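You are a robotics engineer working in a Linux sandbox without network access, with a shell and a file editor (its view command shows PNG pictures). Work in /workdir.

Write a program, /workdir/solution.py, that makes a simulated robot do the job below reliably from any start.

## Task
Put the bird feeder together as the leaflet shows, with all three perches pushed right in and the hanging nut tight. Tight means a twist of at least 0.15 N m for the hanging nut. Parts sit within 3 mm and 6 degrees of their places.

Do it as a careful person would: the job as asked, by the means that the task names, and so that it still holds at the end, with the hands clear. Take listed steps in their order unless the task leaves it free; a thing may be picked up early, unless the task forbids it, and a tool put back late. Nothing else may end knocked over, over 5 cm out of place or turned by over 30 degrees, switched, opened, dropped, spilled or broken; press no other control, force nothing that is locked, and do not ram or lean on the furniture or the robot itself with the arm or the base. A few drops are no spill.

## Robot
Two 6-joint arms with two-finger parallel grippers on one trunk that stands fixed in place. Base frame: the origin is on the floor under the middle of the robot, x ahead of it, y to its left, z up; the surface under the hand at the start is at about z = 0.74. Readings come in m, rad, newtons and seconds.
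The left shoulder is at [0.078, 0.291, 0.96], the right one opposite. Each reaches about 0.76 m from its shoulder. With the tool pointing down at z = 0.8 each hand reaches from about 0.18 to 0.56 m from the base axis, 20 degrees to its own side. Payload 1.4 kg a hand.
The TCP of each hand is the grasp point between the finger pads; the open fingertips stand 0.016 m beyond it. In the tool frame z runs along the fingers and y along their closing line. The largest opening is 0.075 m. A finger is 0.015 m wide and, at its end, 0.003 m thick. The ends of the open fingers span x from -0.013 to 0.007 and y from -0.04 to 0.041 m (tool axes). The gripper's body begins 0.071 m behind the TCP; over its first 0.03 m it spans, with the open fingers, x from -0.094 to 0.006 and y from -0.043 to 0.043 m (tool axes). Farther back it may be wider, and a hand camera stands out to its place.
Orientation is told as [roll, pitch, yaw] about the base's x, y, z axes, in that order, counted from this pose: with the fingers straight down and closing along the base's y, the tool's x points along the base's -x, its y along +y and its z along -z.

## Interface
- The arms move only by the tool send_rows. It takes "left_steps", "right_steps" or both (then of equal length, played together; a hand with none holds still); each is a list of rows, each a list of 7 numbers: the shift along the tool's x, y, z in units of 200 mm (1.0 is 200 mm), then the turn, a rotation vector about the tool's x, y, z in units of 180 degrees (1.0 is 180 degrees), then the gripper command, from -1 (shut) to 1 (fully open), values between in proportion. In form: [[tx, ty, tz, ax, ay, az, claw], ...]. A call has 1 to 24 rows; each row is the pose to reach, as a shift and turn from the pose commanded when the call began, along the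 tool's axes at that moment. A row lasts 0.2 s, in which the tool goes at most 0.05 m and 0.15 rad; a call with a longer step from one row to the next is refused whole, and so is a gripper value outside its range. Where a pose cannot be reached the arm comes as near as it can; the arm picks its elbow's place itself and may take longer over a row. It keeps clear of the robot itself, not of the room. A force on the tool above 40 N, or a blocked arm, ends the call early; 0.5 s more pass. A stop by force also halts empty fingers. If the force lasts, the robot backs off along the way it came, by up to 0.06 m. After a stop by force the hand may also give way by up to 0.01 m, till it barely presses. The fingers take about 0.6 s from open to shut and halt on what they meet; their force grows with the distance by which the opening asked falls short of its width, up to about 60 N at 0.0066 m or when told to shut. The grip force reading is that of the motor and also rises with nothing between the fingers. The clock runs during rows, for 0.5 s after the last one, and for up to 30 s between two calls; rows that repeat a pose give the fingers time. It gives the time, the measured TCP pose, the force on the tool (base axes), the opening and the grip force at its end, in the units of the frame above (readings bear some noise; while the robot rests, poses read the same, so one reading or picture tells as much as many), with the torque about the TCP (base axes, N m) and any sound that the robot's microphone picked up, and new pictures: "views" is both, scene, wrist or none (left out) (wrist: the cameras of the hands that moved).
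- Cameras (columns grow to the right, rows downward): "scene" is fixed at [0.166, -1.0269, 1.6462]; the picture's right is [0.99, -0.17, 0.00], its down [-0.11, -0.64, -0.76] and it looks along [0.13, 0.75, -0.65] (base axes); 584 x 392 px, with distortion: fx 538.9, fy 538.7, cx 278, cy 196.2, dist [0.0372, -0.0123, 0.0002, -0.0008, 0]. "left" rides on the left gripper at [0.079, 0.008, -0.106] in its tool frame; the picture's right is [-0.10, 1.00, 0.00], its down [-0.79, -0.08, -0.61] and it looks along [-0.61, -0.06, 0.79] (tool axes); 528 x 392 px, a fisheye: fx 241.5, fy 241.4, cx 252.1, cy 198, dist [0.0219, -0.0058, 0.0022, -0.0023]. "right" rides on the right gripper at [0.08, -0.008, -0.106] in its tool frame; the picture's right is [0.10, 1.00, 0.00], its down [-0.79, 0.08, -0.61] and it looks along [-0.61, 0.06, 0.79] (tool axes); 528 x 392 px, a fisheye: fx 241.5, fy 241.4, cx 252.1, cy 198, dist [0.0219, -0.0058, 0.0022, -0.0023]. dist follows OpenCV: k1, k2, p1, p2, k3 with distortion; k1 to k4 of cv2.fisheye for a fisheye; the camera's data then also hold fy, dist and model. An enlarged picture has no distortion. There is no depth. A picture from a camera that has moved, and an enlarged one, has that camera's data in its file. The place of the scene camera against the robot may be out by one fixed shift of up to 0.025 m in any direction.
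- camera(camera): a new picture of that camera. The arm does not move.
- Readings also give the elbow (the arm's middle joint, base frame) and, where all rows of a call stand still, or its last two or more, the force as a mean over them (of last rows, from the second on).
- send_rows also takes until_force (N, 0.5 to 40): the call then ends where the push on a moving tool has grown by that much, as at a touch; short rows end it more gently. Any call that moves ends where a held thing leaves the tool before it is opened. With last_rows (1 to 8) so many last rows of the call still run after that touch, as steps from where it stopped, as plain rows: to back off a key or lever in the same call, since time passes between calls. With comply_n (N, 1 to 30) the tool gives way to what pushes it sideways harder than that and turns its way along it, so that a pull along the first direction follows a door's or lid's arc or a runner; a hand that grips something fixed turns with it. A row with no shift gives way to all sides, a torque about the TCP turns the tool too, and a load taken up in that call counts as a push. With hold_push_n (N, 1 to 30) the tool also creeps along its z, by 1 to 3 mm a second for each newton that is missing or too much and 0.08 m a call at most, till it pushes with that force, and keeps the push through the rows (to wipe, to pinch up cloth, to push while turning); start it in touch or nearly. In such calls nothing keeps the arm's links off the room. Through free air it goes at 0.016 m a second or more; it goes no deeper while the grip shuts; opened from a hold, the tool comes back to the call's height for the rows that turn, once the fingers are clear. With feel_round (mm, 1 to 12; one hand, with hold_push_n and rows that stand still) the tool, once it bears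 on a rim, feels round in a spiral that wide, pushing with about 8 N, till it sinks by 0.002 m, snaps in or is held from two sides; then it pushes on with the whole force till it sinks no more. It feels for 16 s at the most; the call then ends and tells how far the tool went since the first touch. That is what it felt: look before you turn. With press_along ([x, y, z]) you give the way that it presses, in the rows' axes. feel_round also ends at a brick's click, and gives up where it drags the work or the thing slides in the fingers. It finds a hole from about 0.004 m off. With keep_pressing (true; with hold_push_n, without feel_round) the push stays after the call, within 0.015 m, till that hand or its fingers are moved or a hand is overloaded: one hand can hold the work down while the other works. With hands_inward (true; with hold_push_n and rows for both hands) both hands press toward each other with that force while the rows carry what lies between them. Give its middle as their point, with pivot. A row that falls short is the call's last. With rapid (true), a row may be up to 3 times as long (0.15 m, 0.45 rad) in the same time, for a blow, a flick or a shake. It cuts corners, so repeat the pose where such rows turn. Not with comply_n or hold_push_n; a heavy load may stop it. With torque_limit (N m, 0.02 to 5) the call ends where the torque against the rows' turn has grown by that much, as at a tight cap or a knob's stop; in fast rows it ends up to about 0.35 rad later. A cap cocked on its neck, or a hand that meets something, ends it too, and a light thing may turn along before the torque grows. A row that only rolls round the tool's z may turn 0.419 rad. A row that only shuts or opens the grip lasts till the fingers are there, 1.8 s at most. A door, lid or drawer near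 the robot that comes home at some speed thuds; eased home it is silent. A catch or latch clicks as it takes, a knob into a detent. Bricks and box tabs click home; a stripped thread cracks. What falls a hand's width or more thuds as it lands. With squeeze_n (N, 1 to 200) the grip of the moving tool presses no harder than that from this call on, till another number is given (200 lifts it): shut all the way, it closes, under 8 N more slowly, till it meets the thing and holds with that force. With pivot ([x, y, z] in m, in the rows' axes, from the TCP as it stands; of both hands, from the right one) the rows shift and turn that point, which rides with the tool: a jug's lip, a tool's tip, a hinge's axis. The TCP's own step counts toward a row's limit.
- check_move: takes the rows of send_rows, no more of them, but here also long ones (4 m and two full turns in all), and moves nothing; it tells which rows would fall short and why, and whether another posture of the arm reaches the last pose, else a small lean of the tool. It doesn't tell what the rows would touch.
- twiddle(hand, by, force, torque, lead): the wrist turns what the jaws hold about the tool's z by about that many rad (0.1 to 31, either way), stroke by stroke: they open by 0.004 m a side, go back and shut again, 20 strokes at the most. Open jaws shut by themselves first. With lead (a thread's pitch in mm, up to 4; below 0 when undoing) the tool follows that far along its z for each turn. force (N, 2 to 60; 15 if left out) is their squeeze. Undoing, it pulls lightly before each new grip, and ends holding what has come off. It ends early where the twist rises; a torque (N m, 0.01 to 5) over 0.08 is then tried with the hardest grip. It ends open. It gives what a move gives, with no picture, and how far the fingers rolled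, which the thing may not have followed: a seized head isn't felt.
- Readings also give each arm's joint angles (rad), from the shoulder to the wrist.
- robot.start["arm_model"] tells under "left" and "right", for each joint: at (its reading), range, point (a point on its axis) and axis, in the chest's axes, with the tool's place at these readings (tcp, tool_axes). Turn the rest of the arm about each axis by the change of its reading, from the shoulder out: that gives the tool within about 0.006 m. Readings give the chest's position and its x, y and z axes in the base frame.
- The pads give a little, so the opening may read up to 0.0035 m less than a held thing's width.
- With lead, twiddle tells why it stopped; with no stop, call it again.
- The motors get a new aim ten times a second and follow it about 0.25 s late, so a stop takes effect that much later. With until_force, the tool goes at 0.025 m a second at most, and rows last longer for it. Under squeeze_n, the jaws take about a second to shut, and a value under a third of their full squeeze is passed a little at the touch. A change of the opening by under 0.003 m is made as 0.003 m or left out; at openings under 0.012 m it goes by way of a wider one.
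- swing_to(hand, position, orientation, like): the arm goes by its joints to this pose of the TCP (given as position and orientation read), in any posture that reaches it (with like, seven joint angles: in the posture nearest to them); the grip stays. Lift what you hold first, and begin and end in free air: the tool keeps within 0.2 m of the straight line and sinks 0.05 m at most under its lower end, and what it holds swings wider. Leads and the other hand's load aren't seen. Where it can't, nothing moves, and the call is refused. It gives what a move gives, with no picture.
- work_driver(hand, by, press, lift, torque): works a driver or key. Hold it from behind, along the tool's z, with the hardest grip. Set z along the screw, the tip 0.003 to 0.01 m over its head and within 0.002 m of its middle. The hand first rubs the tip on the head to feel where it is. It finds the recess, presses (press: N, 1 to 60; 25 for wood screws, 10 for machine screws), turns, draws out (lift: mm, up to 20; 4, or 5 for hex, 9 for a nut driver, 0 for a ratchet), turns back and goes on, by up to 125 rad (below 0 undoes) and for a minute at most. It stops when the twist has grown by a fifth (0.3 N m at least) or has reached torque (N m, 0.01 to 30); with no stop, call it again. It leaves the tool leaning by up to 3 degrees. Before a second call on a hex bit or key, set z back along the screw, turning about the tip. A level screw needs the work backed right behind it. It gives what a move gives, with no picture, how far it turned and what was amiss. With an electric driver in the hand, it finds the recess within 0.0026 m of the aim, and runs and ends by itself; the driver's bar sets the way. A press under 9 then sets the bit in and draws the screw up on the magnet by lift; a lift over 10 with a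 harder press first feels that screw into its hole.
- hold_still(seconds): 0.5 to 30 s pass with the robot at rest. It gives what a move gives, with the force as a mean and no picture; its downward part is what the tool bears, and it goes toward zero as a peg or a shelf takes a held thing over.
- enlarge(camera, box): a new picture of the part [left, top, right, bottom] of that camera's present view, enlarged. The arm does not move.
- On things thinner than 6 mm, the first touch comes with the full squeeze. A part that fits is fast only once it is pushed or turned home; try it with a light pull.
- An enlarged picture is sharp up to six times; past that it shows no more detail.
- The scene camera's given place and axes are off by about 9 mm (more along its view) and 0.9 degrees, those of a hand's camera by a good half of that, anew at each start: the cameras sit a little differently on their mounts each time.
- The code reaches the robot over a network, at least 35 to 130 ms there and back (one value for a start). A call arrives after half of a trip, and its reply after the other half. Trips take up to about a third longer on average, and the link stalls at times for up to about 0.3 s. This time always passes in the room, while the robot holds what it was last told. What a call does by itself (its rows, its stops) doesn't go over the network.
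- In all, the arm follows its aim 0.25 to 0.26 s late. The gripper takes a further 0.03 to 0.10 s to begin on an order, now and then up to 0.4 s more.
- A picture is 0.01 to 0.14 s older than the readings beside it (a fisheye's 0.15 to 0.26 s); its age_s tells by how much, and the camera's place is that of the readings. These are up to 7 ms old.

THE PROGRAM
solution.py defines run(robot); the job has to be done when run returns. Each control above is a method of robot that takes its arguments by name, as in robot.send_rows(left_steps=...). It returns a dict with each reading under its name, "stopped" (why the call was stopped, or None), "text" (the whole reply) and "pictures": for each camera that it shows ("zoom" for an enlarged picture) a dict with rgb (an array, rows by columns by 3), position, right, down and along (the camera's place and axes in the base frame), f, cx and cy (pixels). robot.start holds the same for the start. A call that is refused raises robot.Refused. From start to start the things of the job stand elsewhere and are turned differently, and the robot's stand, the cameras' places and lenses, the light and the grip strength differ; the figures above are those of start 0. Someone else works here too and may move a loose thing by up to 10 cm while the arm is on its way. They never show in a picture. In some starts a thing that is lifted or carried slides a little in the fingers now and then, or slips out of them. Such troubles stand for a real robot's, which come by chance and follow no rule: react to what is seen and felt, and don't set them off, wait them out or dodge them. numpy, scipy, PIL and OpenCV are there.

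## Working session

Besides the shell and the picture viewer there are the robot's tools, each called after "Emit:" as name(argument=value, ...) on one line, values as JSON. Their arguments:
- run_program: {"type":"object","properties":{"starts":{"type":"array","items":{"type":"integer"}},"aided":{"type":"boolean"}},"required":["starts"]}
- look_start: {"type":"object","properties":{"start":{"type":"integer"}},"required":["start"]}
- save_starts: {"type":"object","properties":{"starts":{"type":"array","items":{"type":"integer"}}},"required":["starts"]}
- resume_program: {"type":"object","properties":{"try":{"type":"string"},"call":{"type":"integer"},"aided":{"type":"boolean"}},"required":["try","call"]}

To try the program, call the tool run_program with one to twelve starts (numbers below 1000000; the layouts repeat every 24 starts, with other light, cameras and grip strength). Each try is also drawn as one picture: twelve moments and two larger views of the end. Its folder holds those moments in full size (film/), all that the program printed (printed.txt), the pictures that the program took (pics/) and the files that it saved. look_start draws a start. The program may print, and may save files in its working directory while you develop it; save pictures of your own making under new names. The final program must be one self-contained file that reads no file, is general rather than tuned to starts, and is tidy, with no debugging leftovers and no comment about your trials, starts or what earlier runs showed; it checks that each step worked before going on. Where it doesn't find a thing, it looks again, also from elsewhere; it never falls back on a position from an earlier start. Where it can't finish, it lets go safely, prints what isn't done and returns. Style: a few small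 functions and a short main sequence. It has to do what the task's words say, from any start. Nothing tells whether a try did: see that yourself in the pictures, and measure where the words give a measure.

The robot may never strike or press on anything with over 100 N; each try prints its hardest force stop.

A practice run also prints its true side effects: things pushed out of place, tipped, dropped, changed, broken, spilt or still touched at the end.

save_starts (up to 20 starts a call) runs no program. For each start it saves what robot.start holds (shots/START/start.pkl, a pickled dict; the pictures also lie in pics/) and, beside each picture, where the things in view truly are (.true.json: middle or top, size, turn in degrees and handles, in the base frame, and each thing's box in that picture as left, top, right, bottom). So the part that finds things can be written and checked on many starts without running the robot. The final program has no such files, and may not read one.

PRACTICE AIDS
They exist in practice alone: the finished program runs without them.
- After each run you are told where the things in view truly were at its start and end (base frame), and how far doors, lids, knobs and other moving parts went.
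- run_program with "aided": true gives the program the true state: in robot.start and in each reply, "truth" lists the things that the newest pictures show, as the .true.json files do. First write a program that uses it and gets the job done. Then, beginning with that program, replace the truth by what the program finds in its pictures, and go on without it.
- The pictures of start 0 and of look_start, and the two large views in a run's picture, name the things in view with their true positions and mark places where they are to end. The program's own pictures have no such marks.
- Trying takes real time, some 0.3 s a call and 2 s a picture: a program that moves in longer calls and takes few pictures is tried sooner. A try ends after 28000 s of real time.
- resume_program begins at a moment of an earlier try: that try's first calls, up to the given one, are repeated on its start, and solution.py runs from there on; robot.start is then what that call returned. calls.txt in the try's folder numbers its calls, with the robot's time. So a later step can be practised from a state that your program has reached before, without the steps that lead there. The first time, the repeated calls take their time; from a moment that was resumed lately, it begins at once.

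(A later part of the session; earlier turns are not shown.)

```bash
cd /workdir; cat src/g_perch.py src/h_job.py; cat dev/full.py
```

```text
# ---------------------------------------------------------------- fitting parts

HOME, MOUTH = 30 * MM, 48 * MM                     # how far out a tenon's tip is when home, and a socket's mouth
OVER = ROD_TOP + 7 * MM

# Heights over the board at which a part meets its fit, is let go, and sits.
HEIGHTS = {kind: array(heights) * MM for kind, heights in {
    CONE: (182, 52, 13.5), COLLAR: (26, 13.5, 13.5), TUBE: (72.5, 63.5, 63.5), ROOF: (168, 139.5, 139.5),
    NUT: (182, 178, 178)}.items()}
NUT_SEAT, PITCH = 172.3 * MM, 1 * MM
EYE_GRIP = Grip(tip_grips(25, (0, -10), pi / 2), spin(Z, angles(24)), 5.1, 40, 35)


def doubt_across(part, base):
    """How unsure the part's place against its base is, across its own axis."""
    rows = (both(part.pose).T @ part.seen_from(base))[:2]
    return np.sqrt(np.linalg.eigvalsh(rows @ part.belief.cov @ rows.T).max())


def enter(track, meet, depth, marks):
    """Brings a held part onto or into its base at this height, and so much deeper. It looks at the part and at
    these marks, with the other hand too if need be; where the part bears on a rim, it backs off and tries again."""
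    arm, part, eyes = track.arm, track.part, [track.arm]
    for attempt in range(5):
        track.settle(meet + 0.007, 1.5 * MM)
        allow_slide(part, 1)
        seen = []
        for eye in eyes:
            look(eye, part)
            seen += [look(eye, mark) for mark in marks]
        if attempt in (1, 3) or attempt == 0 and (doubt_across(part, track.base) > 0.6 * MM or not any(seen)):
            arm.other.grip(0)
            point = apply(track.base.pose @ track.frame, Z * (meet + 0.007))
            if watch_across(arm.other, point, part.pose[:3, 2], 0.6 if part.kind is PERCH else 0.1):
                eyes = [arm, arm.other]
                seen += [look(arm.other, mark) for mark in marks]
                look(arm.other, part)
        if False in seen and not any(seen):
            raise Trouble("cannot see the feeder")
        track.settle(meet + 0.003, 0.7 * MM)
        if track.sink(meet - depth) or part.kind is COLLAR and track.wiggle(meet - depth):
            return
        arm.bench.dish.loosen(spread(1, 1, 0, 0, 0, 1))
    raise Trouble("the %s does not go in" % part.kind.name)


def confirm(arm, part, marks):
    """Looks at a part on the feeder, from elsewhere too if need be; tells whether it is where it is believed.
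    A perch is looked at from its side."""
    axis = part.pose[:3, 2] * (part.kind is PERCH)
    for steep in (0.7, 0.4) if axis.any() else (None, 0.7, 0.3):
        if steep is None or watch(arm, part.middle, lambda joints, ways, distances: -3 * (
                abs(ways @ axis) + abs(ways[:, 2] - steep) + abs(distances - 0.22)) - 0.2 * norm(joints - arm.joints)):
            if [look(arm, thing) for thing in marks + [part]][-1]:
                return True
    return False


def plan_perch(bench, perch, detour):
    taken = [other.local[:3, 2] for other in bench.perches if other.parent is bench.collar]
    way = shift(Z, array([MOUTH + 0.012, HOME]))
    return best((*plan_carry(bench, perch, bench.collar.pose @ socket @ way, detour), socket)
                for socket in SOCKETS if all(axis @ socket[:3, 2] < 0.5 for axis in taken))


def fit_perch(bench, perch):
    collar = bench.collar
    if perch.parent is not collar:
        arm, hold, socket = prepare(bench, perch, lambda detour: plan_perch(bench, perch, detour))
        pick(arm, perch, hold)
        track = Track(arm, perch, collar, socket, [MOUTH + 0.012, HOME])
        watch_near(arm, collar.middle + 0.02 * Z, track.tool(MOUTH))
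        if not any([look(arm, part) for part in (collar, bench.dish)]):
            raise Trouble("cannot see the feeder")
        arm.travel(track.tool(MOUTH + 0.017))
        enter(track, MOUTH, MOUTH - HOME - 0.004, [collar, bench.dish])
        arm.glide(track.tool(HOME), 0.25)
        arm.press(-4 * perch.pose[:3, 2])
        let_go(arm, perch, collar)
        if is_home(arm, perch):
            return
    push_home(bench, perch)


def is_home(arm, perch):
    """Measures whether a perch that has just been pushed is right in."""
    bench, socket = arm.bench, max(SOCKETS, key=lambda socket: socket[:3, 2] @ perch.local[:3, 2])
    perch.place(bench.collar, socket @ shift(Z, HOME), spread(0.4, 0.4, 2, 3, 3, 0.1), socket @ shift(Z, MOUTH - 0.004))
    bench.dish.loosen(spread(1.5, 1.5, 0, 0, 0, 1))
    if not confirm(arm, perch, [bench.collar]):
        check_not_dropped(bench, perch)
    return norm(perch.local[:2, 3]) < HOME + 2 * MM


def beyond(perch, gap):
    return frame(apply(perch.pose, Z * (74 * MM + gap)))


def plan_push(bench, perch):
    """The mark, the arm, and the tool's pose against the fingertips, for pushing on the end of a perch."""
    inward = -perch.pose[:3, 2]
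    tools = hand_poses(0 * Z, angles(18), np.arange(-0.9, 0.7, 0.25), (-0.5, 0, 0.5)) @ shift(Z, -0.01)
    tools = tools[(tools[:, :3, 2] @ inward > -0.3) & (tools[:, :3, 0] @ inward > -0.4)]
    marks = [arm.rate(array([beyond(perch, 0.02), beyond(perch, 0)]) @ tools[:, None], [0], perch) for arm in bench.arms]
    return best((row.max(), arm, tools[row.argmax()]) for row, arm in zip(marks, bench.arms))


def push_home(bench, perch):
    """Pushes on the end of a perch with shut fingertips; the perches fit loosely, and work their way out in time."""
    mark, arm, tool = plan_push(bench, perch)
    arm.grip(0)
    if mark > 0:
        arm.travel(beyond(perch, 0.02) @ tool)
        if not any([look(arm, part) for part in (bench.dish, perch)]):
            raise Trouble("cannot see the feeder")
        arm.settle(beyond(perch, 0.013) @ tool, 2 * MM)
        arm.glide(shift(Z, MM) @ beyond(perch, -MM) @ tool, 0.15)
        arm.glide(beyond(perch, 0.02) @ tool)
    if not is_home(arm, perch):
        raise Trouble("a perch does not go right in")


def check_not_dropped(bench, part):
    """For a part that was felt to go home but doesn't show there: makes sure that it doesn't lie on the board."""
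    base, local, part.known = part.parent, part.local, False
    if sweep(bench, [part]):
        raise Trouble("the %s has come off" % part.kind.name)
    part.place(base, local, spread(1, 1, 1, 2, 2, 5))
    part.known = True


def plan_stack(bench, part, detour):
    return plan_carry(bench, part, bench.dish.pose @ shift(Z, np.linspace(OVER, HEIGHTS[part.kind][1], 3)), detour)


def plan_turning(bench):
    """The mark, the arm, and the tool's pose against the nut at the start of half a turn clockwise."""
    way = bench.dish.pose @ shift(Z, HEIGHTS[NUT][2]) @ spin(Z, -np.linspace(0, pi, 7))
    rated = [(rate_ways(arm, bench.nut, way, EYE_GRIP.poses, EYE_GRIP), arm) for arm in bench.arms]
    return best((marks.max(), arm, chain(EYE_GRIP.turns, EYE_GRIP.poses)[marks.argmax()]) for marks, arm in rated)


def last_steps(bench):
    """How well the nut can be put on and turned, and the perches be pushed, where the feeder stands."""
    mark = min(1, 2 * plan_turning(bench)[0])
    for perch in bench.perches:
        mark = mark and min(mark, 3 * plan_push(bench, perch)[0])
    return mark and min(mark, 8 * plan_stack(bench, bench.nut, 0.2)[0])


def stack(bench, part):
    dish, (meet, stop, seat) = bench.dish, HEIGHTS[part.kind]
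    if part.rides_on(dish):
        return
    arm, hold = prepare(bench, part, lambda detour: plan_stack(bench, part, detour),
                        lambda: last_steps(bench) if part is bench.roof else 1)
    if part is bench.collar:
        find_lugs(arm)
    pick(arm, part, hold)
    base = bench.collar if part is bench.tube else dish
    track = Track(arm, part, base, shift(Z, -FLOOR * (base is not dish)), np.linspace(OVER, stop, 3))
    marks = [other for other in (bench.collar, bench.roof, dish) if other.rides_on(dish)]
    watch_near(arm, bench.rod.pose[:3, 3] - 0.06 * Z, track.tool(OVER))
    if not any([look(arm, other) for other in marks + [bench.rod]]):
        raise Trouble("cannot see the feeder")
    arm.travel(track.tool(OVER + 0.006))
    try:
        lower(track, marks)
    except Trouble:
        arm.glide(track.tool(OVER + 0.006))
        raise
    let_go(arm, part, base)
    turn = turned(Z, X, part.local[:3, 0]) if part is bench.nut else turned(Z, X, track.frame[:3, 0])
    part.place(base, frame(track.frame[:3, 3] + Z * seat, Z * turn), spread(0.6, 0.6, 2, 1.5, 1.5, 3))
    if not confirm(arm, part, marks[-1:]):
        check_not_dropped(bench, part)


def lower(track, marks):
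    """Brings a held part from over the rod down to where it is let go."""
    arm, part, (meet, stop, _) = track.arm, track.part, HEIGHTS[track.part.kind]
    if meet < 0.1:
        allow_slide(part, 1)
        look(arm, part)
        arm.glide(track.tool(meet + 0.025))
    enter(track, meet, min(meet - stop, 0.012), marks + [arm.bench.rod] * int(meet > 0.1))
    if stop < meet - 0.013:
        park(arm.other)
        arm.glide(track.tool(stop + 0.008), 0.3)
        if not track.sink(stop):
            raise Trouble("the %s does not go down" % part.kind.name)


def tighten(bench, nut):
    """Turns the nut by its eye, half a turn at a time, until the wrist feels it tight."""
    dish, (mark, arm, first) = bench.dish, plan_turning(bench)
    if mark == 0:
        raise Trouble("cannot reach the nut's eye")

    def tool(turn):
        return dish.pose @ shift(Z, nut.local[2, 3]) @ spin(Z, -turn) @ first

    def reached(pose):
        return turned(Z, pose[:3, 1], tool(pi / 2)[:3, 1]) + pi / 2

    def swing(turn, **options):
        return arm.follow(arm.joints_for(tool(np.linspace(reached(arm.pose), turn, 40))), **options)

    arm.grip(EYE_GRIP.gap)
    way = arm.way_out(tool(np.linspace(0, pi, 7)))
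    arm.travel(arm.pose_at(way[-1]))
    if not [look(arm, part) for part in (nut, bench.roof)][-1]:
        raise Trouble("cannot see the feeder")
    arm.follow(arm.way_out([tool(reached(arm.pose))])[::-1], 0.3)
    stops = 0
    for _ in range(18):
        start = (turned(Z, nut.local[:3, 0], first[:3, 1]) + 0.3) % pi - 0.3
        swing(start)
        look(arm, bench.roof)
        arm.settle(tool(start), 1.2 * MM)
        arm.grip(0, EYE_GRIP.squeeze)
        if not EYE_GRIP.holds(arm):
            raise Trouble("missed the nut's eye")
        stopped = swing(pi, push=-4 * Z, torque_limit=0.3)
        turn = reached(arm.pose) - start
        arm.grip(EYE_GRIP.gap)
        height = max(nut.local[2, 3] - PITCH * turn / 2 / pi, NUT_SEAT)
        nut.place(dish, frame(Z * height, Z * (turned(Z, X, first[:3, 1]) - start - turn)), spread(0.2, 0.2, 1, 0.2, 0.2, 5))
        dish.loosen(spread(1, 1, 0, 0, 0, 2))
        stops = (stops + 1) * stopped
        if stops == 2:
            break
    way = arm.way_out(tool(np.linspace(0, pi, 7)))
    swing(reached(arm.pose_at(way[0])))
    arm.follow(way, 0.3)
    confirm(arm, nut, [bench.roof])
    if stops < 2 or nut.local[2, 3] > NUT_SEAT + 2.5 * MM:
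        raise Trouble("the nut does not get tight")


# ---------------------------------------------------------------- the job

def free_hands(bench):
    """Puts back what a hand still holds, gives up what it has lost, and takes both hands away."""
    for arm in sorted(bench.arms, key=lambda arm: len(arm.held)):
        for part in [part for part in arm.held if part.parent is arm]:
            if GRIPS[part.kind].holds(arm):
                set_down(arm, part, part.picked_at)
            else:
                part.rest_again(30)
                part.known = False
        if arm.clearance(arm.joints[None])[0] < 0.005:
            arm.grip(min(arm.gap + 0.02, OPEN))
            arm.withdraw()
        park(arm)
    park(*bench.arms)


def lower_and_open(bench):
    """The last resort: brings what a hand holds straight down until it touches, and lets go of it."""
    for arm in bench.arms:
        if arm.held:
            drop = min(apply(part.pose, part.kind.skin)[:, 2].min() for part in arm.held) - BOARD
            path = arm.line(shift(Z, -drop) @ arm.pose)
            arm.follow(path[np.isfinite(path).all(1)], 0.3, until_force=6)
            let_go(arm, next(part for part in arm.held if part.parent is arm), None)


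def do_step(bench, step, part):
    if any(arm.held for arm in bench.arms):
        take_stock(bench, [bench.dish])
    free_hands(bench)
    take_stock(bench, bench.parts)
    step(bench, part)


def attempt(action, bench, *details):
    """Tries an action several times, each time asking for an easier layout; tells whether it worked."""
    for bench.good in (0.15, 0.15, 0.25, 0.25, 0.35):
        try:
            action(bench, *details)
            return True
        except Trouble as why:
            print("trouble:", why)
    return False


def steps(bench):
    return ([(stack, bench.cone), (stack, bench.collar)] + [(fit_perch, perch) for perch in bench.perches]
            + [(stack, bench.tube), (stack, bench.roof), (stack, bench.nut), (tighten, bench.nut)]
            + [(push_home, perch) for perch in bench.perches])


def run(robot):
    bench = Bench(robot)
    ready = attempt(survey, bench) and attempt(find_parts, bench)
    to_do = steps(bench)
    while ready and to_do and attempt(do_step, bench, *to_do[0]):
        to_do.pop(0)
    if not attempt(free_hands, bench):
        attempt(lower_and_open, bench)
    for step, part in to_do:
        print("not done: %s (%s)" % (step.__name__.replace("_", " "), part.kind.name))
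import sys; sys.path.insert(0,'/workdir/dev')
from harness import *
import harness
def truth(b):
    if not G.truth: return
    b.robot.camera(camera='scene'); T=G.truth; d=next((t for t in T if t['name']=='feeder dish'),None)
    if d: log('   truth',[(t['name'].split()[-1][:4],round(1e3*float(np.hypot(*np.subtract(t['centre'],d['centre'])[:2])),1),round(1e3*t['foot_top_z'][0]-749),t.get('tilt')) for t in T if np.hypot(*np.subtract(t['centre'],d['centre'])[:2])<.08 and 'board' not in t['name']])
def trace(name,fmt=lambda *a:''):
    f=getattr(F,name)
    def g(*a,**k):
        log('>',name,fmt(*a)); return f(*a,**k)
    g.__name__=name; setattr(F,name,g)
trace('set_down',lambda a,p,g:'%s %s %s'%(a.side,p.kind.name,g[:2,3])); trace('grasp',lambda a,p,h:'%s %s'%(a.side,p.kind.name)); trace('enter'); trace('sweep',lambda b,w:[p.kind.name for p in w if not p.known]); trace('let_go'); trace('check_not_dropped'); trace('watch_across'); trace('confirm'); trace('push_home'); trace('tighten')
_tg=F.Arm.glide
def tglide(self,goal,*a):
    _tg(self,goal,*a); t=G.track
    if t: d=twist_between(SAME,inv(t.base.pose@t.frame)@t.part.pose)*U; d[:2]=(t.frame[:3,:3]@np.r_[d[:2],0])[[0,2] if abs(t.frame[2,2])<.5 else [0,1]]; log('   sink want %.1f'%(1e3*(inv(t.base.pose@t.frame)@goal@t.part.local)[2,3]),d.round(1),G.reply[self.side+'_force'])
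F.Arm.glide=tglide; G.track=None
_sink=F.Track.sink
def sink(self,stop):
    d=twist_between(SAME,inv(self.base.pose@self.frame)@self.part.pose)*U; log('   sink from',d.round(1),'doubt %.2f'%(1e3*doubt_across(self.part,self.base)))
    G.track=self
    try: r=_sink(self,stop)
    finally: G.track=None
    if not r: log('   sink failed')
    return r
F.Track.sink=sink
_home=F.is_home
def home(a,p):
    r=_home(a,p); log('   perch out %.1f'%(1e3*norm(p.local[:2,3])-30)); return r
F.is_home=home
_prep=F.prepare
def prep(b,part,plan,*a):
    t=time.time(); r=_prep(b,part,plan,*a); log('> plan',part.kind.name,r[0].side,'%.2f'%plan(0)[0],'%ds'%(time.time()-t)); return r
F.prepare=prep
_send=F.Arm.send
def send(self,aims,loaded,**k):
    r=_send(self,aims,loaded,**k); f=G.reply[self.side+'_force']
    if r or norm(f)>14: log('   force',self.side[0],f,G.reply[self.side+'_wrist_torque'])
    return r
F.Arm.send=send
_grip=F.Arm.grip
def grip(self,gap,*a):
    _grip(self,gap,*a)
    if a: log('   grip',self.side[0],self.gap,G.reply[self.side+'_force'])
F.Arm.grip=grip
def say(*s):
    s=' '.join(map(str,s))
    log('!!',s); print(G.n,s)
    e=sys.exc_info()[2]
    if e: log('   at',[(x.name,x.lineno) for x in traceback.extract_tb(e) if 'feeder' in x.filename])
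F.print=say; G.moves=False
_att=F.attempt
def att(action,b,*a):
    if a: mark('s%d'%[s[1] is a[1] and s[0].__name__==a[0].__name__ for s in F.steps(b)].index(True))
    r=_att(action,b,*a); truth(b); return r
F.attempt=att
def job(b,first,last):
    if first<0: F.attempt(F.survey,b); F.attempt(F.find_parts,b); report(b)
    for step,part in F.steps(b)[max(first,0):last]:
        if not F.attempt(F.do_step,b,step,part): say('not done: '+part.kind.name); break
    F.attempt(F.free_hands,b); mark('end')
def main(robot,ck=None,last=None):
    t=time.time(); b=begin(robot,ck and glob.glob('/workdir/runs/%s*/ck_s%d.pkl'%ck)[0]); guarded(job,b,ck[1] if ck else -1,last); log('END %ds'%(time.time()-t),{k:(v[0],int(v[1])) for k,v in G.cost.items()},'cpu %d'%time.process_time())
trace('find_lugs')
_wig=F.Track.wiggle
def wig(self,stop):
    log('   wiggle'); return _wig(self,stop)
F.Track.wiggle=wig
def spoil_collar():
    init=F.Track.__init__
    def f(self,arm,part,*a):
        init(self,arm,part,*a)
        if part.kind is COLLAR: self.frame=self.frame@spin(Z,3*DEG)
    F.Track.__init__=f
```

```bash
cd /workdir; cat dev/harness.py; awk '$1>=140 && $1<=200' runs/061_start64/log.txt | cut -c1-200 | head -90
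```

```text
"dev only: logs, checkpoints"
import sys,os,pickle,io,time,traceback,glob,json
import numpy as np, cv2
import feeder as F
from feeder import *
np.set_printoptions(precision=2,suppress=True,linewidth=220)
KINDS={k.name:k for k in (DISH,CONE,COLLAR,PERCH,TUBE,ROOF,NUT,ROD,TIPS,CRADLES,LUGS)}
class G: n=0; t=0; logf=None; bench=None; truth=None; pic=None; last={}; quiet=False
def log(*a):
    s='%4d %6.1f '%(G.n,G.t)+' '.join(str(x) for x in a)
    if G.logf: G.logf.write(s+'\n'); G.logf.flush()
    elif not G.quiet: print(s)
F.log=log
class Spy:
    def __init__(s,robot): s._r=robot; s.start=robot.start; s.Refused=robot.Refused
    def __getattr__(s,name):
        f=getattr(s._r,name)
        def call(**k):
            t0=time.time()
            try: r=f(**k)
            except s._r.Refused as e:
                log('REFUSED',name,str(e)[:300]); raise
            c=G.cost.setdefault(name,[0,0]); c[0]+=1; c[1]+=round(time.time()-t0,1)
            G.n+=1; G.t=r.get('time',G.t); G.reply=r
            if r.get('truth'): G.truth=r['truth']
            if r.get('pictures'): G.pic={k:v for k,v in list(r['pictures'].values())[0].items() if k!='rgb'}
            txt=r.get('text','')
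            extra=[l for l in txt.split('\n') if l and not l.startswith(('time','left_','right_','chest','truth','stops so far')) and 'joints allow' not in l] if name not in('enlarge','camera') else []
            if G.gaps and name=='send_rows': log('   gaps',[(r[h+'_finger_gap'],r[h+'_gripper_force']) for h in('left','right')])
            if r.get('stopped') or (extra and G.verbose): log('  reply',name,r.get('stopped'),extra)
            return r
        return call
G.cost={}; G.verbose=True; G.gaps=False
class Pk(pickle.Pickler):
    def persistent_id(s,o):
        if isinstance(o,F.Kind): return o.name
        if isinstance(o,Spy) or o is getattr(G.bench,'robot',0): return 'robot'
        if isinstance(o,np.ndarray) and o.ndim==3 and o.size>1e5: return 'none'
class Up(pickle.Unpickler):
    def persistent_load(s,k): return s.robot if k=='robot' else None if k=='none' else KINDS[k]
def dump(o,f):
    with open(f,'wb') as h: Pk(h).dump(o)
def undump(f,robot=None):
    u=Up(open(f,'rb')); u.robot=robot; return u.load()
def mark(name,*extra):
    dump((G.bench,G.n,extra),f'ck_{name}.pkl'); log('MARK',name,'call',G.n)
def overlay(pic,kind,pose,hiding,pose0=None):
    im=np.clip(pic.rgb,0,255).astype(np.uint8); k=528/len(im); im=cv2.resize(im,(528,528),interpolation=cv2.INTER_CUBIC)
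    for P,cols in ((pose0,((0,255,255),)*2),(pose,((255,0,0),(0,0,255)))):
        if P is None: continue
        e=Edges(pic,kind,P,hiding,(7 if P is pose else 14)/k)
        if len(e.points)==0: continue
        for u,o in zip(e.project(P)[0],e.outline): cv2.circle(im,tuple(np.round(((u+.5)*k-.5)*16).astype(int).tolist()),18,cols[0] if o else cols[1],-1,cv2.LINE_AA,4)
    return im
_fit,_measure=F.fit,F.measure
def fit_(picture,kind,pose,prior,doubt,blockers):
    r=_fit(picture,kind,pose,prior,doubt,blockers); G.fits.append(dict(crop=picture,pose=r[0],info=r[1],agree=r[2],prior=prior,doubt=doubt,hiding=blockers,size=picture.size)); return r
def measure_(arm,part,picture,*a,**k):
    if G.logf: dump((arm.bench,arm.side,arm.belief.bodies.index(part),G.pic,a or tuple(k.values())),f'm/{G.n:04d}.pkl')
    t=time.time(); G.fits=[]; ok=_measure(arm,part,picture,*a,**k); G.last=L=max(G.fits,key=lambda f:f['agree'])
    tw=twist_between(L['prior'],L['pose']); w=both(arm.camera.pose)@tw*np.repeat([1e3,1/DEG],3)
    G.line='%s %s %s agree %.2f chi %.1f size %d'%(arm.side[0].upper(),part.kind.name,'ok' if ok else 'NO',L['agree'],tw@solve(L['doubt'],tw),L['size'])+(' vs %.2f'%min(f['agree'] for f in G.fits))*(len(G.fits)>1)
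    log('see',G.line,w.round(1),'%.1fs'%(time.time()-t))
    G.im=overlay(L['crop'],part.kind,L['pose'],L['hiding'],L['prior'])
    cv2.putText(G.im,'%d %s'%(G.n,G.line),(3,18),0,.55,(255,255,0),2)
    if G.logf: cv2.imwrite(f'm/{G.n:04d}.jpg',G.im[...,::-1])
    return ok
F.fit,F.measure=fit_,measure_
U=np.repeat([1e3,1/DEG],3)
def rel(a,c):
    J=both(c.pose).T@a.seen_from(c); return twist_between(SAME,inv(c.pose)@a.pose)*U, np.sqrt(np.diag(J@a.belief.cov@J.T))*U
def report(b):
    for a in b.arms:
        sd=np.sqrt(np.diag(b.belief.cov))
        log(a.side,'base',a.values[:3]*1e3,'off',a.values[3:9]/DEG,'sd',sd[a.errors][3:9]/DEG,'sag',a.values[9:15]/DEG,'cam',twist_between(a.mount,a.camera.local)*np.repeat([1e3,1/DEG],3),'sd',sd[a.camera.errors]*np.repeat([1e3,1/DEG],3))
    for p in b.parts: log(p.kind.name,p.known,(p.middle*1e3).round(1),'z axis',p.pose[:3,2],'yaw %.1f'%(np.arctan2(p.pose[1,0],p.pose[0,0])/DEG))
    log('board',b.board.round(3).tolist())
def begin(robot,ck=None):
    os.makedirs('m',exist_ok=True); G.logf=open('log.txt','w'); spy=Spy(robot); G.n=0; G.truth=robot.start.get('truth')
    if ck:
        G.bench,G.n,G.extra=undump(ck,spy); log('resumed',ck)
    else: G.bench=Bench(spy)
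    return G.bench
def guarded(f,*a):
    try: f(*a)
    except Exception:
        log(traceback.format_exc()); print(traceback.format_exc()[-700:])
def snap(cam,name,box=None):
    r=G.bench.robot.enlarge(camera=cam,box=box) if box else G.bench.robot.camera(camera=cam)
    cv2.imwrite(name+'.jpg',list(r['pictures'].values())[0]['rgb'][...,::-1])
def scene(P,size,name):
    if not hasattr(G,'sc'): G.sc=G.bench.robot.camera(camera='scene')['pictures']['scene']
    c=G.sc; x=array([c['right'],c['down'],c['along']])@(array(P)-c['position']); u=x[:2]/x[2]*c['f']+[c['cx'],c['cy']]; w=size*c['f']/x[2]/2
    box=[int(max(0,u[0]-w*1.3)),int(max(0,u[1]-w)),int(min(583,u[0]+w*1.3)),int(min(391,u[1]+w))]
    try: snap('scene',name,box)
    except Exception: pass
def load_pic(run,ref):
    for f in sorted(glob.glob(run+'/pics/*.json')):
        d=json.load(open(f))
        if 'f' in d and all(np.allclose(d[k],ref[k]) for k in ('f','cx','cy','position','age_s')): break
    else: raise KeyError
    d['rgb']=cv2.imread(f[:-4]+'png')[...,::-1].copy(); return Picture(d)
def replay(run,n):
    b,side,i,ref,a=undump(f'{run}/m/{n:04d}.pkl'); arm=getattr(b,side); G.n=n
    if not hasattr(b,'lugs'): b.lugs=Part(b.belief,LUGS,b.dish)
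    return b,arm,b.belief.bodies[i],load_pic(run,ref),a
def tile(ims,cols=4,scale=.7,out='/workdir/pics/m.png'):
    ims=[cv2.resize(i,None,fx=scale,fy=scale,interpolation=cv2.INTER_AREA) for i in ims]
    h=max(i.shape[0] for i in ims);w=max(i.shape[1] for i in ims)
    W=np.zeros((h*((len(ims)+cols-1)//cols),w*cols,3),np.uint8)
    for k,i in enumerate(ims): W[k//cols*h:k//cols*h+i.shape[0],k%cols*w:k%cols*w+i.shape[1]]=i
    cv2.imwrite(out,W[...,::-1])
_glide=F.Arm.glide
def glide_(self,goal,*a,**k):
    q0=self.joints; tq=self.joints_for(goal); r=_glide(self,goal,*a,**k)
    if G.moves: log('   glide',self.side[0],'want',((tq-q0)*1e3).round(),'miss',((tq-self.joints)*1e3).round(),'lead',((self.aim-self.joints)*1e3).round(),(twist_between(self.pose,goal)*U).round(1))
    return r
F.Arm.glide=glide_; G.moves=True
def zoom(arm,P,name,half=44):
    u=arm.lens.pixels(apply(inv(arm.camera.pose),P)); u=np.clip(u,half,arm.lens.size-half-1); snap(arm.side,name,np.r_[u-half,u+half].astype(int).tolist())
 140  218.0 see L collar ok agree 0.80 chi 0.9 size 200 [ 0.4 -0.1  1.5  0.4 -0.6 -0.4] 0.5s
 142  222.1 see L dish ok agree 0.94 chi 4.1 size 200 [-2.2 -1.4  0.4 -0.2  0.3 -0.1] 0.4s
 143  222.1 see L rod ok agree 0.67 chi 1.0 size 111 [ 0.2  0.1  0.2 -0.3 -0.1  0. ] 0.1s
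 146  227.6 see L collar ok agree 0.66 chi 0.4 size 200 [-0.2 -0.6  0.3 -0.6  0.3 -0.2] 0.5s
 147  231.8 > enter 
 150  234.3 see L collar ok agree 0.69 chi 0.1 size 200 [-0.  -0.2  0.3 -0.2 -0.   0.2] 0.6s
 151  234.3 see L dish ok agree 0.95 chi 4.9 size 200 [ 1.4 -1.9  0.8 -0.3 -0.2  0. ] 0.3s
 154  238.3    sink from [ 0.6  0.2 28.4 -0.  -0.2 -0. ] doubt 0.54
 155  239.3    sink want 22.4 [ 1.2 -0.9 23.7 -0.2  0.  -0. ] [-0.6, 0.1, -1.8]
 156  240.2    sink want 16.4 [ 1.3 -2.2 21.  -0.4 -0.1 -0.1] [-0.2, 1.1, 3.1]
 156  240.2    sink failed
 156  240.2    wiggle
 158  247.3    sink from [ 0.4 -1.4 19.9 -0.8  0.1  0.1] doubt 0.77
 159  248.3    sink want 12.0 [ 1.  -3.6 19.7 -1.4 -0.1  0. ] [0.8, 4.3, 9.4]
 159  248.3    sink failed
 164  252.7 see L collar ok agree 0.65 chi 0.1 size 200 [-0.1 -0.3 -0.  -0.4  0.2 -0.1] 0.5s
 165  252.7 see L dish ok agree 0.94 chi 1.9 size 200 [ 1.  -1.   0.9 -0.2 -0.1  0.1] 0.3s
 166  255.6 > watch_across 
 169  261.4 see R dish ok agree 0.61 chi 8.1 size 200 [-4.   1.2 -0.3  0.1  0.2  0.1] 0.3s
 170  261.4 see R collar ok agree 0.80 chi 6.6 size 200 [ 0.5  0.8  0.9  0.3 -0.4  0. ] 0.4s
 172  264.6    sink from [ 0.6 -0.4 29.  -0.3  0.2 -0.1] doubt 0.42
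 173  265.5    sink want 23.0 [-0.4 -0.3 21.5 -0.1  0.2  0.2] [-0.6, 0.8, -1.7]
 174  266.4    sink want 17.0 [ 0.9 -2.6 21.3 -0.6 -0.2  0. ] [0.3, 1.3, 2.6]
 175  267.4    sink want 12.0 [ 0.8 -3.1 20.1 -1.4  0.3  0.2] [-0.8, 3.3, 7.5]
 175  267.4    sink failed
 175  267.4    wiggle
 177  274.5    sink from [ 1.4  1.1 17.2 -0.5  0.3 -0.2] doubt 0.77
 178  275.5    force l [1.0, 8.1, 14.5] [-0.03, 0.25, -0.15]
 178  275.5    sink want 12.0 [ 1.4  0.1 16.8 -0.8  0.3 -0.2] [1.0, 8.1, 14.5]
 178  275.5    sink failed
 183  279.9 see L collar ok agree 0.72 chi 15.9 size 200 [-1.4 -3.1  0.2 -4.5  1.9 -1.3] 0.6s
 184  279.9 see L dish ok agree 0.94 chi 1.1 size 200 [ 0.5 -1.   0.6 -0.1 -0.1  0.1] 0.5s
 185  279.9 see R collar ok agree 0.80 chi 2.4 size 200 [-1.   1.2 -0.1  0.   0.3  0.1] 0.6s
 186  279.9 see R dish ok agree 0.61 chi 1.4 size 200 [-0.2  0.7 -0.2  0.   0.   0. ] 0.4s
 188  285.2    sink from [ 0.2 -0.6 29.2 -0.5 -0.1 -0.5] doubt 0.71
 189  286.2    sink want 23.2 [ 0.9 -0.5 25.  -0.  -0.4 -0. ] [1.0, 0.5, -0.6]
 190  287.1    sink want 17.2 [-0.8 -1.  21.2 -0.3  0.1 -0.1] [-0.1, 3.0, 5.3]
 191  288.1    sink want 12.0 [-1.1 -1.4 20.8 -0.6  0.2 -0.4] [-2.8, 5.3, 11.5]
 191  288.1    sink failed
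 191  288.1    wiggle
 193  295.2    sink from [-0.5 -1.4 12.4  0.1 -0.  -1. ] doubt 0.90
 194  296.2    sink want 12.0 [ 0.1 -1.3 11.9 -0.2 -0.3 -0.6] [-0.6, 2.0, 8.8]
 194  296.2 > let_go 
 196  300.3 > confirm 
 197  300.3 see L dish ok agree 0.93 chi 3.9 size 200 [-0.3 -1.3  0.2 -0.1 -0.  -0.1] 0.3s
 198  300.3 see L collar ok agree 0.71 chi 1.8 size 200 [-0.1 -0.6 -0.3 -0.3  0.1 -2.8] 0.7s
 199  300.3    truth [('dish', 0.0, 0, 0), ('cone', 1.0, 13, 0), ('coll', 8.2, 13, 0)]
 199  300.3 MARK s2 call 199
```

```bash
cd /workdir; awk '$1>=290 && $1<=400' runs/061_start64/log.txt | cut -c1-200 | head -130
```

```text
 290  464.9 see R roof ok agree 0.94 chi 11.4 size 157 [-2.4 -3.  -3.7 -0.5  0.5 -0.1] 0.2s
 291  464.9 see L tube ok agree 0.88 chi 2.8 size 80 [ 1.3  0.   0.5  0.1 -0.  -0.2] 0.1s
 292  464.9 see R perch ok agree 0.96 chi 1.7 size 106 [-0.1 -0.8  0.  -0.1 -0.1  0.2] 0.2s
 293  464.9 see R perch ok agree 0.98 chi 0.0 size 115 [-0.  -0.   0.1 -0.  -0.   0. ] 0.2s
 294  464.9 see R nut ok agree 0.85 chi 0.7 size 82 [ 0.   0.2 -0.2 -0.3  0.   0.2] 0.3s
 294  464.9 > sweep []
 294  464.9 > plan perch right 0.22 0s
 294  464.9 > grasp right perch
 297  471.4 see R perch ok agree 0.96 chi 31.4 size 200 [-0.5  5.4 -2.   0.5  1.   0.8] 0.1s
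 299  473.2 see R perch ok agree 0.96 chi 5.7 size 200 [-0.2  1.3 -0.2  0.2  0.2  0.3] 0.1s
 303  478.8    grip r 0.0105 [-0.1, 0.0, 0.5]
 305  480.6 see R perch ok agree 0.94 chi 0.8 size 197 [ 1.6  0.3 -0.   0.   0.1  0.2] 0.3s
 307  485.3 see R collar ok agree 0.79 chi 9.4 size 198 [ 0.9 -3.1 -2.7 -0.4 -0.1 -0. ] 0.7s
 308  485.3 see R dish ok agree 0.84 chi 12.0 size 200 [-0.8  0.5  0.5  0.2  0.3  0. ] 0.4s
 310  491.1 > enter 
 313  493.6 see R perch ok agree 0.92 chi 0.9 size 200 [-0.2 -0.4  0.7 -0.1  0.   0.3] 0.2s
 314  493.6 see R collar NO agree 0.00 chi 0.3 size 200 [-0.4  0.3  0.2  0.   0.   0. ] 0.2s
 315  493.6 see R dish NO agree 0.00 chi 0.0 size 200 [-0.   0.1  0.   0.  -0.   0. ] 0.2s
 316  497.3 > watch_across 
 318  501.3 see L collar NO agree 0.50 chi 12.5 size 135 [-1.5 -3.7 -0.  -0.4  0.2 -0.1] 0.5s
 319  501.3 see L collar ok agree 0.71 chi 1.2 size 116 [-0.7 -3.9 -1.9  0.9  1.5  0.4] 0.6s
 320  501.3 see L dish ok agree 0.74 chi 4.8 size 84 [-1.  -2.3 -0.1 -0.2  0.1 -0.1] 0.3s
 321  501.3 see L perch ok agree 0.62 chi 4.3 size 178 [ 1.6 -0.6  0.5 -0.2  0.1  0.3] 0.2s
 323  505.2    sink from [-0.1  0.3 50.9  0.2 -0.2  0.4] doubt 1.37
 324  506.2    sink want 44.9 [ 0.  -1.3 46.8  0.5 -0.5  0.2] [-1.4, -1.2, 0.7]
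 325  507.8    sink want 38.9 [ 0.  -1.7 46.5  1.2 -1.7 -0.4] [-3.4, -2.2, 0.7]
 325  507.8    sink failed
 330  512.2 see R perch ok agree 0.93 chi 0.3 size 200 [ 0.1 -0.1  0.3  0.3 -0.3 -0.2] 0.2s
 331  512.2 see R collar NO agree 0.00 chi 1.0 size 200 [-0.4  1.2  1.   0.1 -0.1  0.1] 0.3s
 332  512.2 see R dish NO agree 0.00 chi 0.1 size 200 [-0.4  0.2  0.   0.   0.   0. ] 0.2s
 333  512.2 see L perch ok agree 0.76 chi 2.5 size 175 [-0.5 -0.1 -1.3 -0.1  0.4  0.2] 0.2s
 334  512.2 see L collar ok agree 0.70 chi 1.3 size 141 [-0.1  0.8  0.6 -0.2 -0.1  0.5] 0.6s
 335  512.2 see L dish ok agree 0.70 chi 2.7 size 83 [ 0.1 -1.  -0.3 -0.1  0.  -0.1] 0.4s
 336  516.5 > watch_across 
 338  519.1 see L collar ok agree 0.64 chi 0.7 size 89 [ 0.1 -0.9  0.3 -0.2 -0.  -0. ] 0.4s
 339  519.1 see L dish ok agree 0.63 chi 1.0 size 106 [-0.5  0.2 -0.3  0.  -0.  -0. ] 0.4s
 340  519.1 see L perch ok agree 0.77 chi 1.5 size 195 [ 0.4 -0.9 -0.6 -0.1 -0.  -0. ] 0.2s
 348  528.1    sink from [-0.5  0.3 52.5 -0.1  1.6 -0.3] doubt 0.78
 349  529.8    sink want 46.5 [-0.   6.7 48.4  0.2  0.4 -0.1] [-3.6, -1.6, -0.3]
 350  531.4    sink want 40.5 [-0.   0.2 46.2  1.2 -1.8 -0.2] [-5.0, -1.4, 0.7]
 350  531.4    sink failed
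 353  533.9 see R perch ok agree 0.93 chi 0.2 size 200 [ 0.1 -0.2  0.4  0.2 -0.3 -0.2] 0.2s
 354  533.9 see R collar NO agree 0.00 chi 0.2 size 200 [-0.1  0.5  0.3  0.1 -0.   0. ] 0.4s
 355  533.9 see R dish NO agree 0.00 chi 0.1 size 200 [-0.5  0.1 -0.1 -0.   0.   0. ] 0.2s
 356  533.9 see L perch ok agree 0.75 chi 1.9 size 194 [-0.7 -0.4 -1.  -0.3  0.1  0. ] 0.2s
 357  533.9 see L collar ok agree 0.68 chi 0.8 size 90 [ 0.7 -0.7 -0.  -0.1 -0.   0.5] 0.3s
 358  533.9 see L dish ok agree 0.68 chi 1.1 size 106 [-0.7  0.4 -0.2  0.  -0.   0. ] 0.3s
 362  540.3    sink from [-1.1 -0.3 51.6  0.1  1.6  0.6] doubt 0.99
 363  542.0    sink want 45.6 [-0.   5.4 48.3  0.4 -0.3  0. ] [-2.5, -0.5, 0.1]
 364  543.6    sink want 39.6 [-0.   2.3 47.9  1.8 -1.9 -0.4] [-3.5, -2.8, 0.6]
 364  543.6    sink failed
 367  546.1 see R perch ok agree 0.93 chi 0.0 size 200 [ 0.  -0.1  0.2  0.1 -0.1 -0. ] 0.2s
 368  546.1 see R collar NO agree 0.00 chi 0.7 size 200 [-0.7  0.9  0.4  0.1 -0.   0.1] 0.4s
 369  546.1 see R dish NO agree 0.00 chi 0.1 size 200 [ 0.4 -0.2  0.   0.  -0.  -0. ] 0.2s
 370  546.1 see L perch NO agree 0.46 chi 0.8 size 196 [ 0.5 -0.8  0.2  0.  -0.2 -0. ] 0.2s
 371  546.1 see L perch ok agree 0.76 chi 0.2 size 162 [-0.4  0.1 -0.5  2.1  1.8  1.2] 0.2s
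 372  546.1 see L collar ok agree 0.68 chi 0.4 size 90 [ 0.6 -0.3 -0.1 -0.  -0.   0.2] 0.5s
 373  546.1 see L dish ok agree 0.72 chi 0.6 size 106 [-0.5  0.2 -0.1 -0.  -0.   0. ] 0.2s
 374  550.8 > watch_across 
 376  551.9 see L collar NO agree 0.45 chi 0.9 size 89 [-0.2  0.4 -0.1 -0.   0.  -0. ] 0.5s
 377  551.9 see L collar ok agree 0.72 chi 0.7 size 87 [ 2.9  1.   0.8 -0.8 -0.7  1.5] 0.4s
 378  551.9 see L dish NO agree 0.44 chi 0.6 size 106 [ 0.1  0.3 -0.1  0.   0.   0. ] 0.3s
 379  551.9 see L dish NO agree 0.49 chi 0.2 size 106 [ 0.4  1.8 -0.1  0.  -0.  -1.8] 0.2s
 380  551.9 see L perch ok agree 0.61 chi 2.5 size 191 [ 0.7 -0.1 -0.1 -0.2 -0.3  0. ] 0.2s
 382  556.5    sink from [-0.6 -0.1 52.   0.2 -0.   0.1] doubt 1.51
 383  558.1    sink want 46.0 [ 0.  -0.4 50.9  1.1 -1.  -0.2] [-4.0, -2.2, 0.3]
 383  558.1    sink failed
 386  560.0 see R perch ok agree 0.90 chi 2.6 size 200 [ 0.1  0.2  0.5  0.3  0.3 -1. ] 0.2s
 387  560.0 see R collar NO agree 0.00 chi 1.3 size 200 [-1.7  0.3 -0.4  0.   0.1  0.3] 0.3s
 388  560.0 see R dish NO agree 0.00 chi 0.0 size 200 [-0.1  0.1  0.   0.  -0.   0. ] 0.2s
 389  560.0 see L perch NO agree 0.55 chi 10.6 size 195 [1.4 2.2 1.1 0.5 0.1 0.1] 0.3s
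 390  560.0 see L perch ok agree 0.75 chi 1.0 size 160 [1.1 2.7 0.7 3.8 3.9 0.3] 0.2s
 391  560.0 see L collar ok agree 0.64 chi 3.5 size 90 [-0.8 -0.3 -0.4 -0.1  0.1 -0.5] 0.5s
 392  560.0 see L dish NO agree 0.43 chi 1.0 size 106 [ 0.5  0.1 -0.   0.  -0.   0. ] 0.3s
 393  560.0 see L dish ok agree 0.65 chi 0.3 size 106 [ 1.5  1.9 -0.1  0.  -0.  -0. ] 0.2s
 395  565.9    sink from [ 0.3  0.3 51.  -0.1 -0.   0. ] doubt 2.55
 396  567.4    sink want 45.0 [-0.   3.9 49.7  0.7 -1.  -0.1] [-2.9, -2.5, 0.0]
 396  567.4    sink failed
 396  567.4 !! trouble: the perch does not go in
 396  567.4    at [('attempt', 1753), ('do_step', 1746), ('fit_perch', 1548), ('enter', 1516)]
 397  567.4 see R dish NO agree 0.00 chi 0.0 size 200 [0. 0. 0. 0. 0. 0.] 0.2s
 397  567.4 > sweep []
 399  573.0 > set_down right perch [ 0.29 -0.15]
```

```bash
cd /workdir; python3 ov.py '061*' 4 0.75 307 313 314 319 321 334 338 340 356 357 377 390; cat ov.py | head -20
```

```text
import sys,glob; sys.path.insert(0,'/workdir/dev')
from harness import tile,cv2
run=glob.glob('/workdir/runs/'+sys.argv[1])[0]; cols,scale=int(sys.argv[2]),float(sys.argv[3]); ims=[]
for a in sys.argv[4:]:
    f=f'{run}/m/{int(a):04d}.jpg' if a.isdigit() else (glob.glob(f'{run}/{a}')+glob.glob(f'{run}/{a}.jpg')+glob.glob(f'{run}/pics/{a}.png'))[0]
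    im=cv2.imread(f)[...,::-1].copy()
    if not a.isdigit(): cv2.putText(im,a,(3,18),0,.55,(255,255,0),2)
    ims.append(im)
tile(ims,cols,scale)
```

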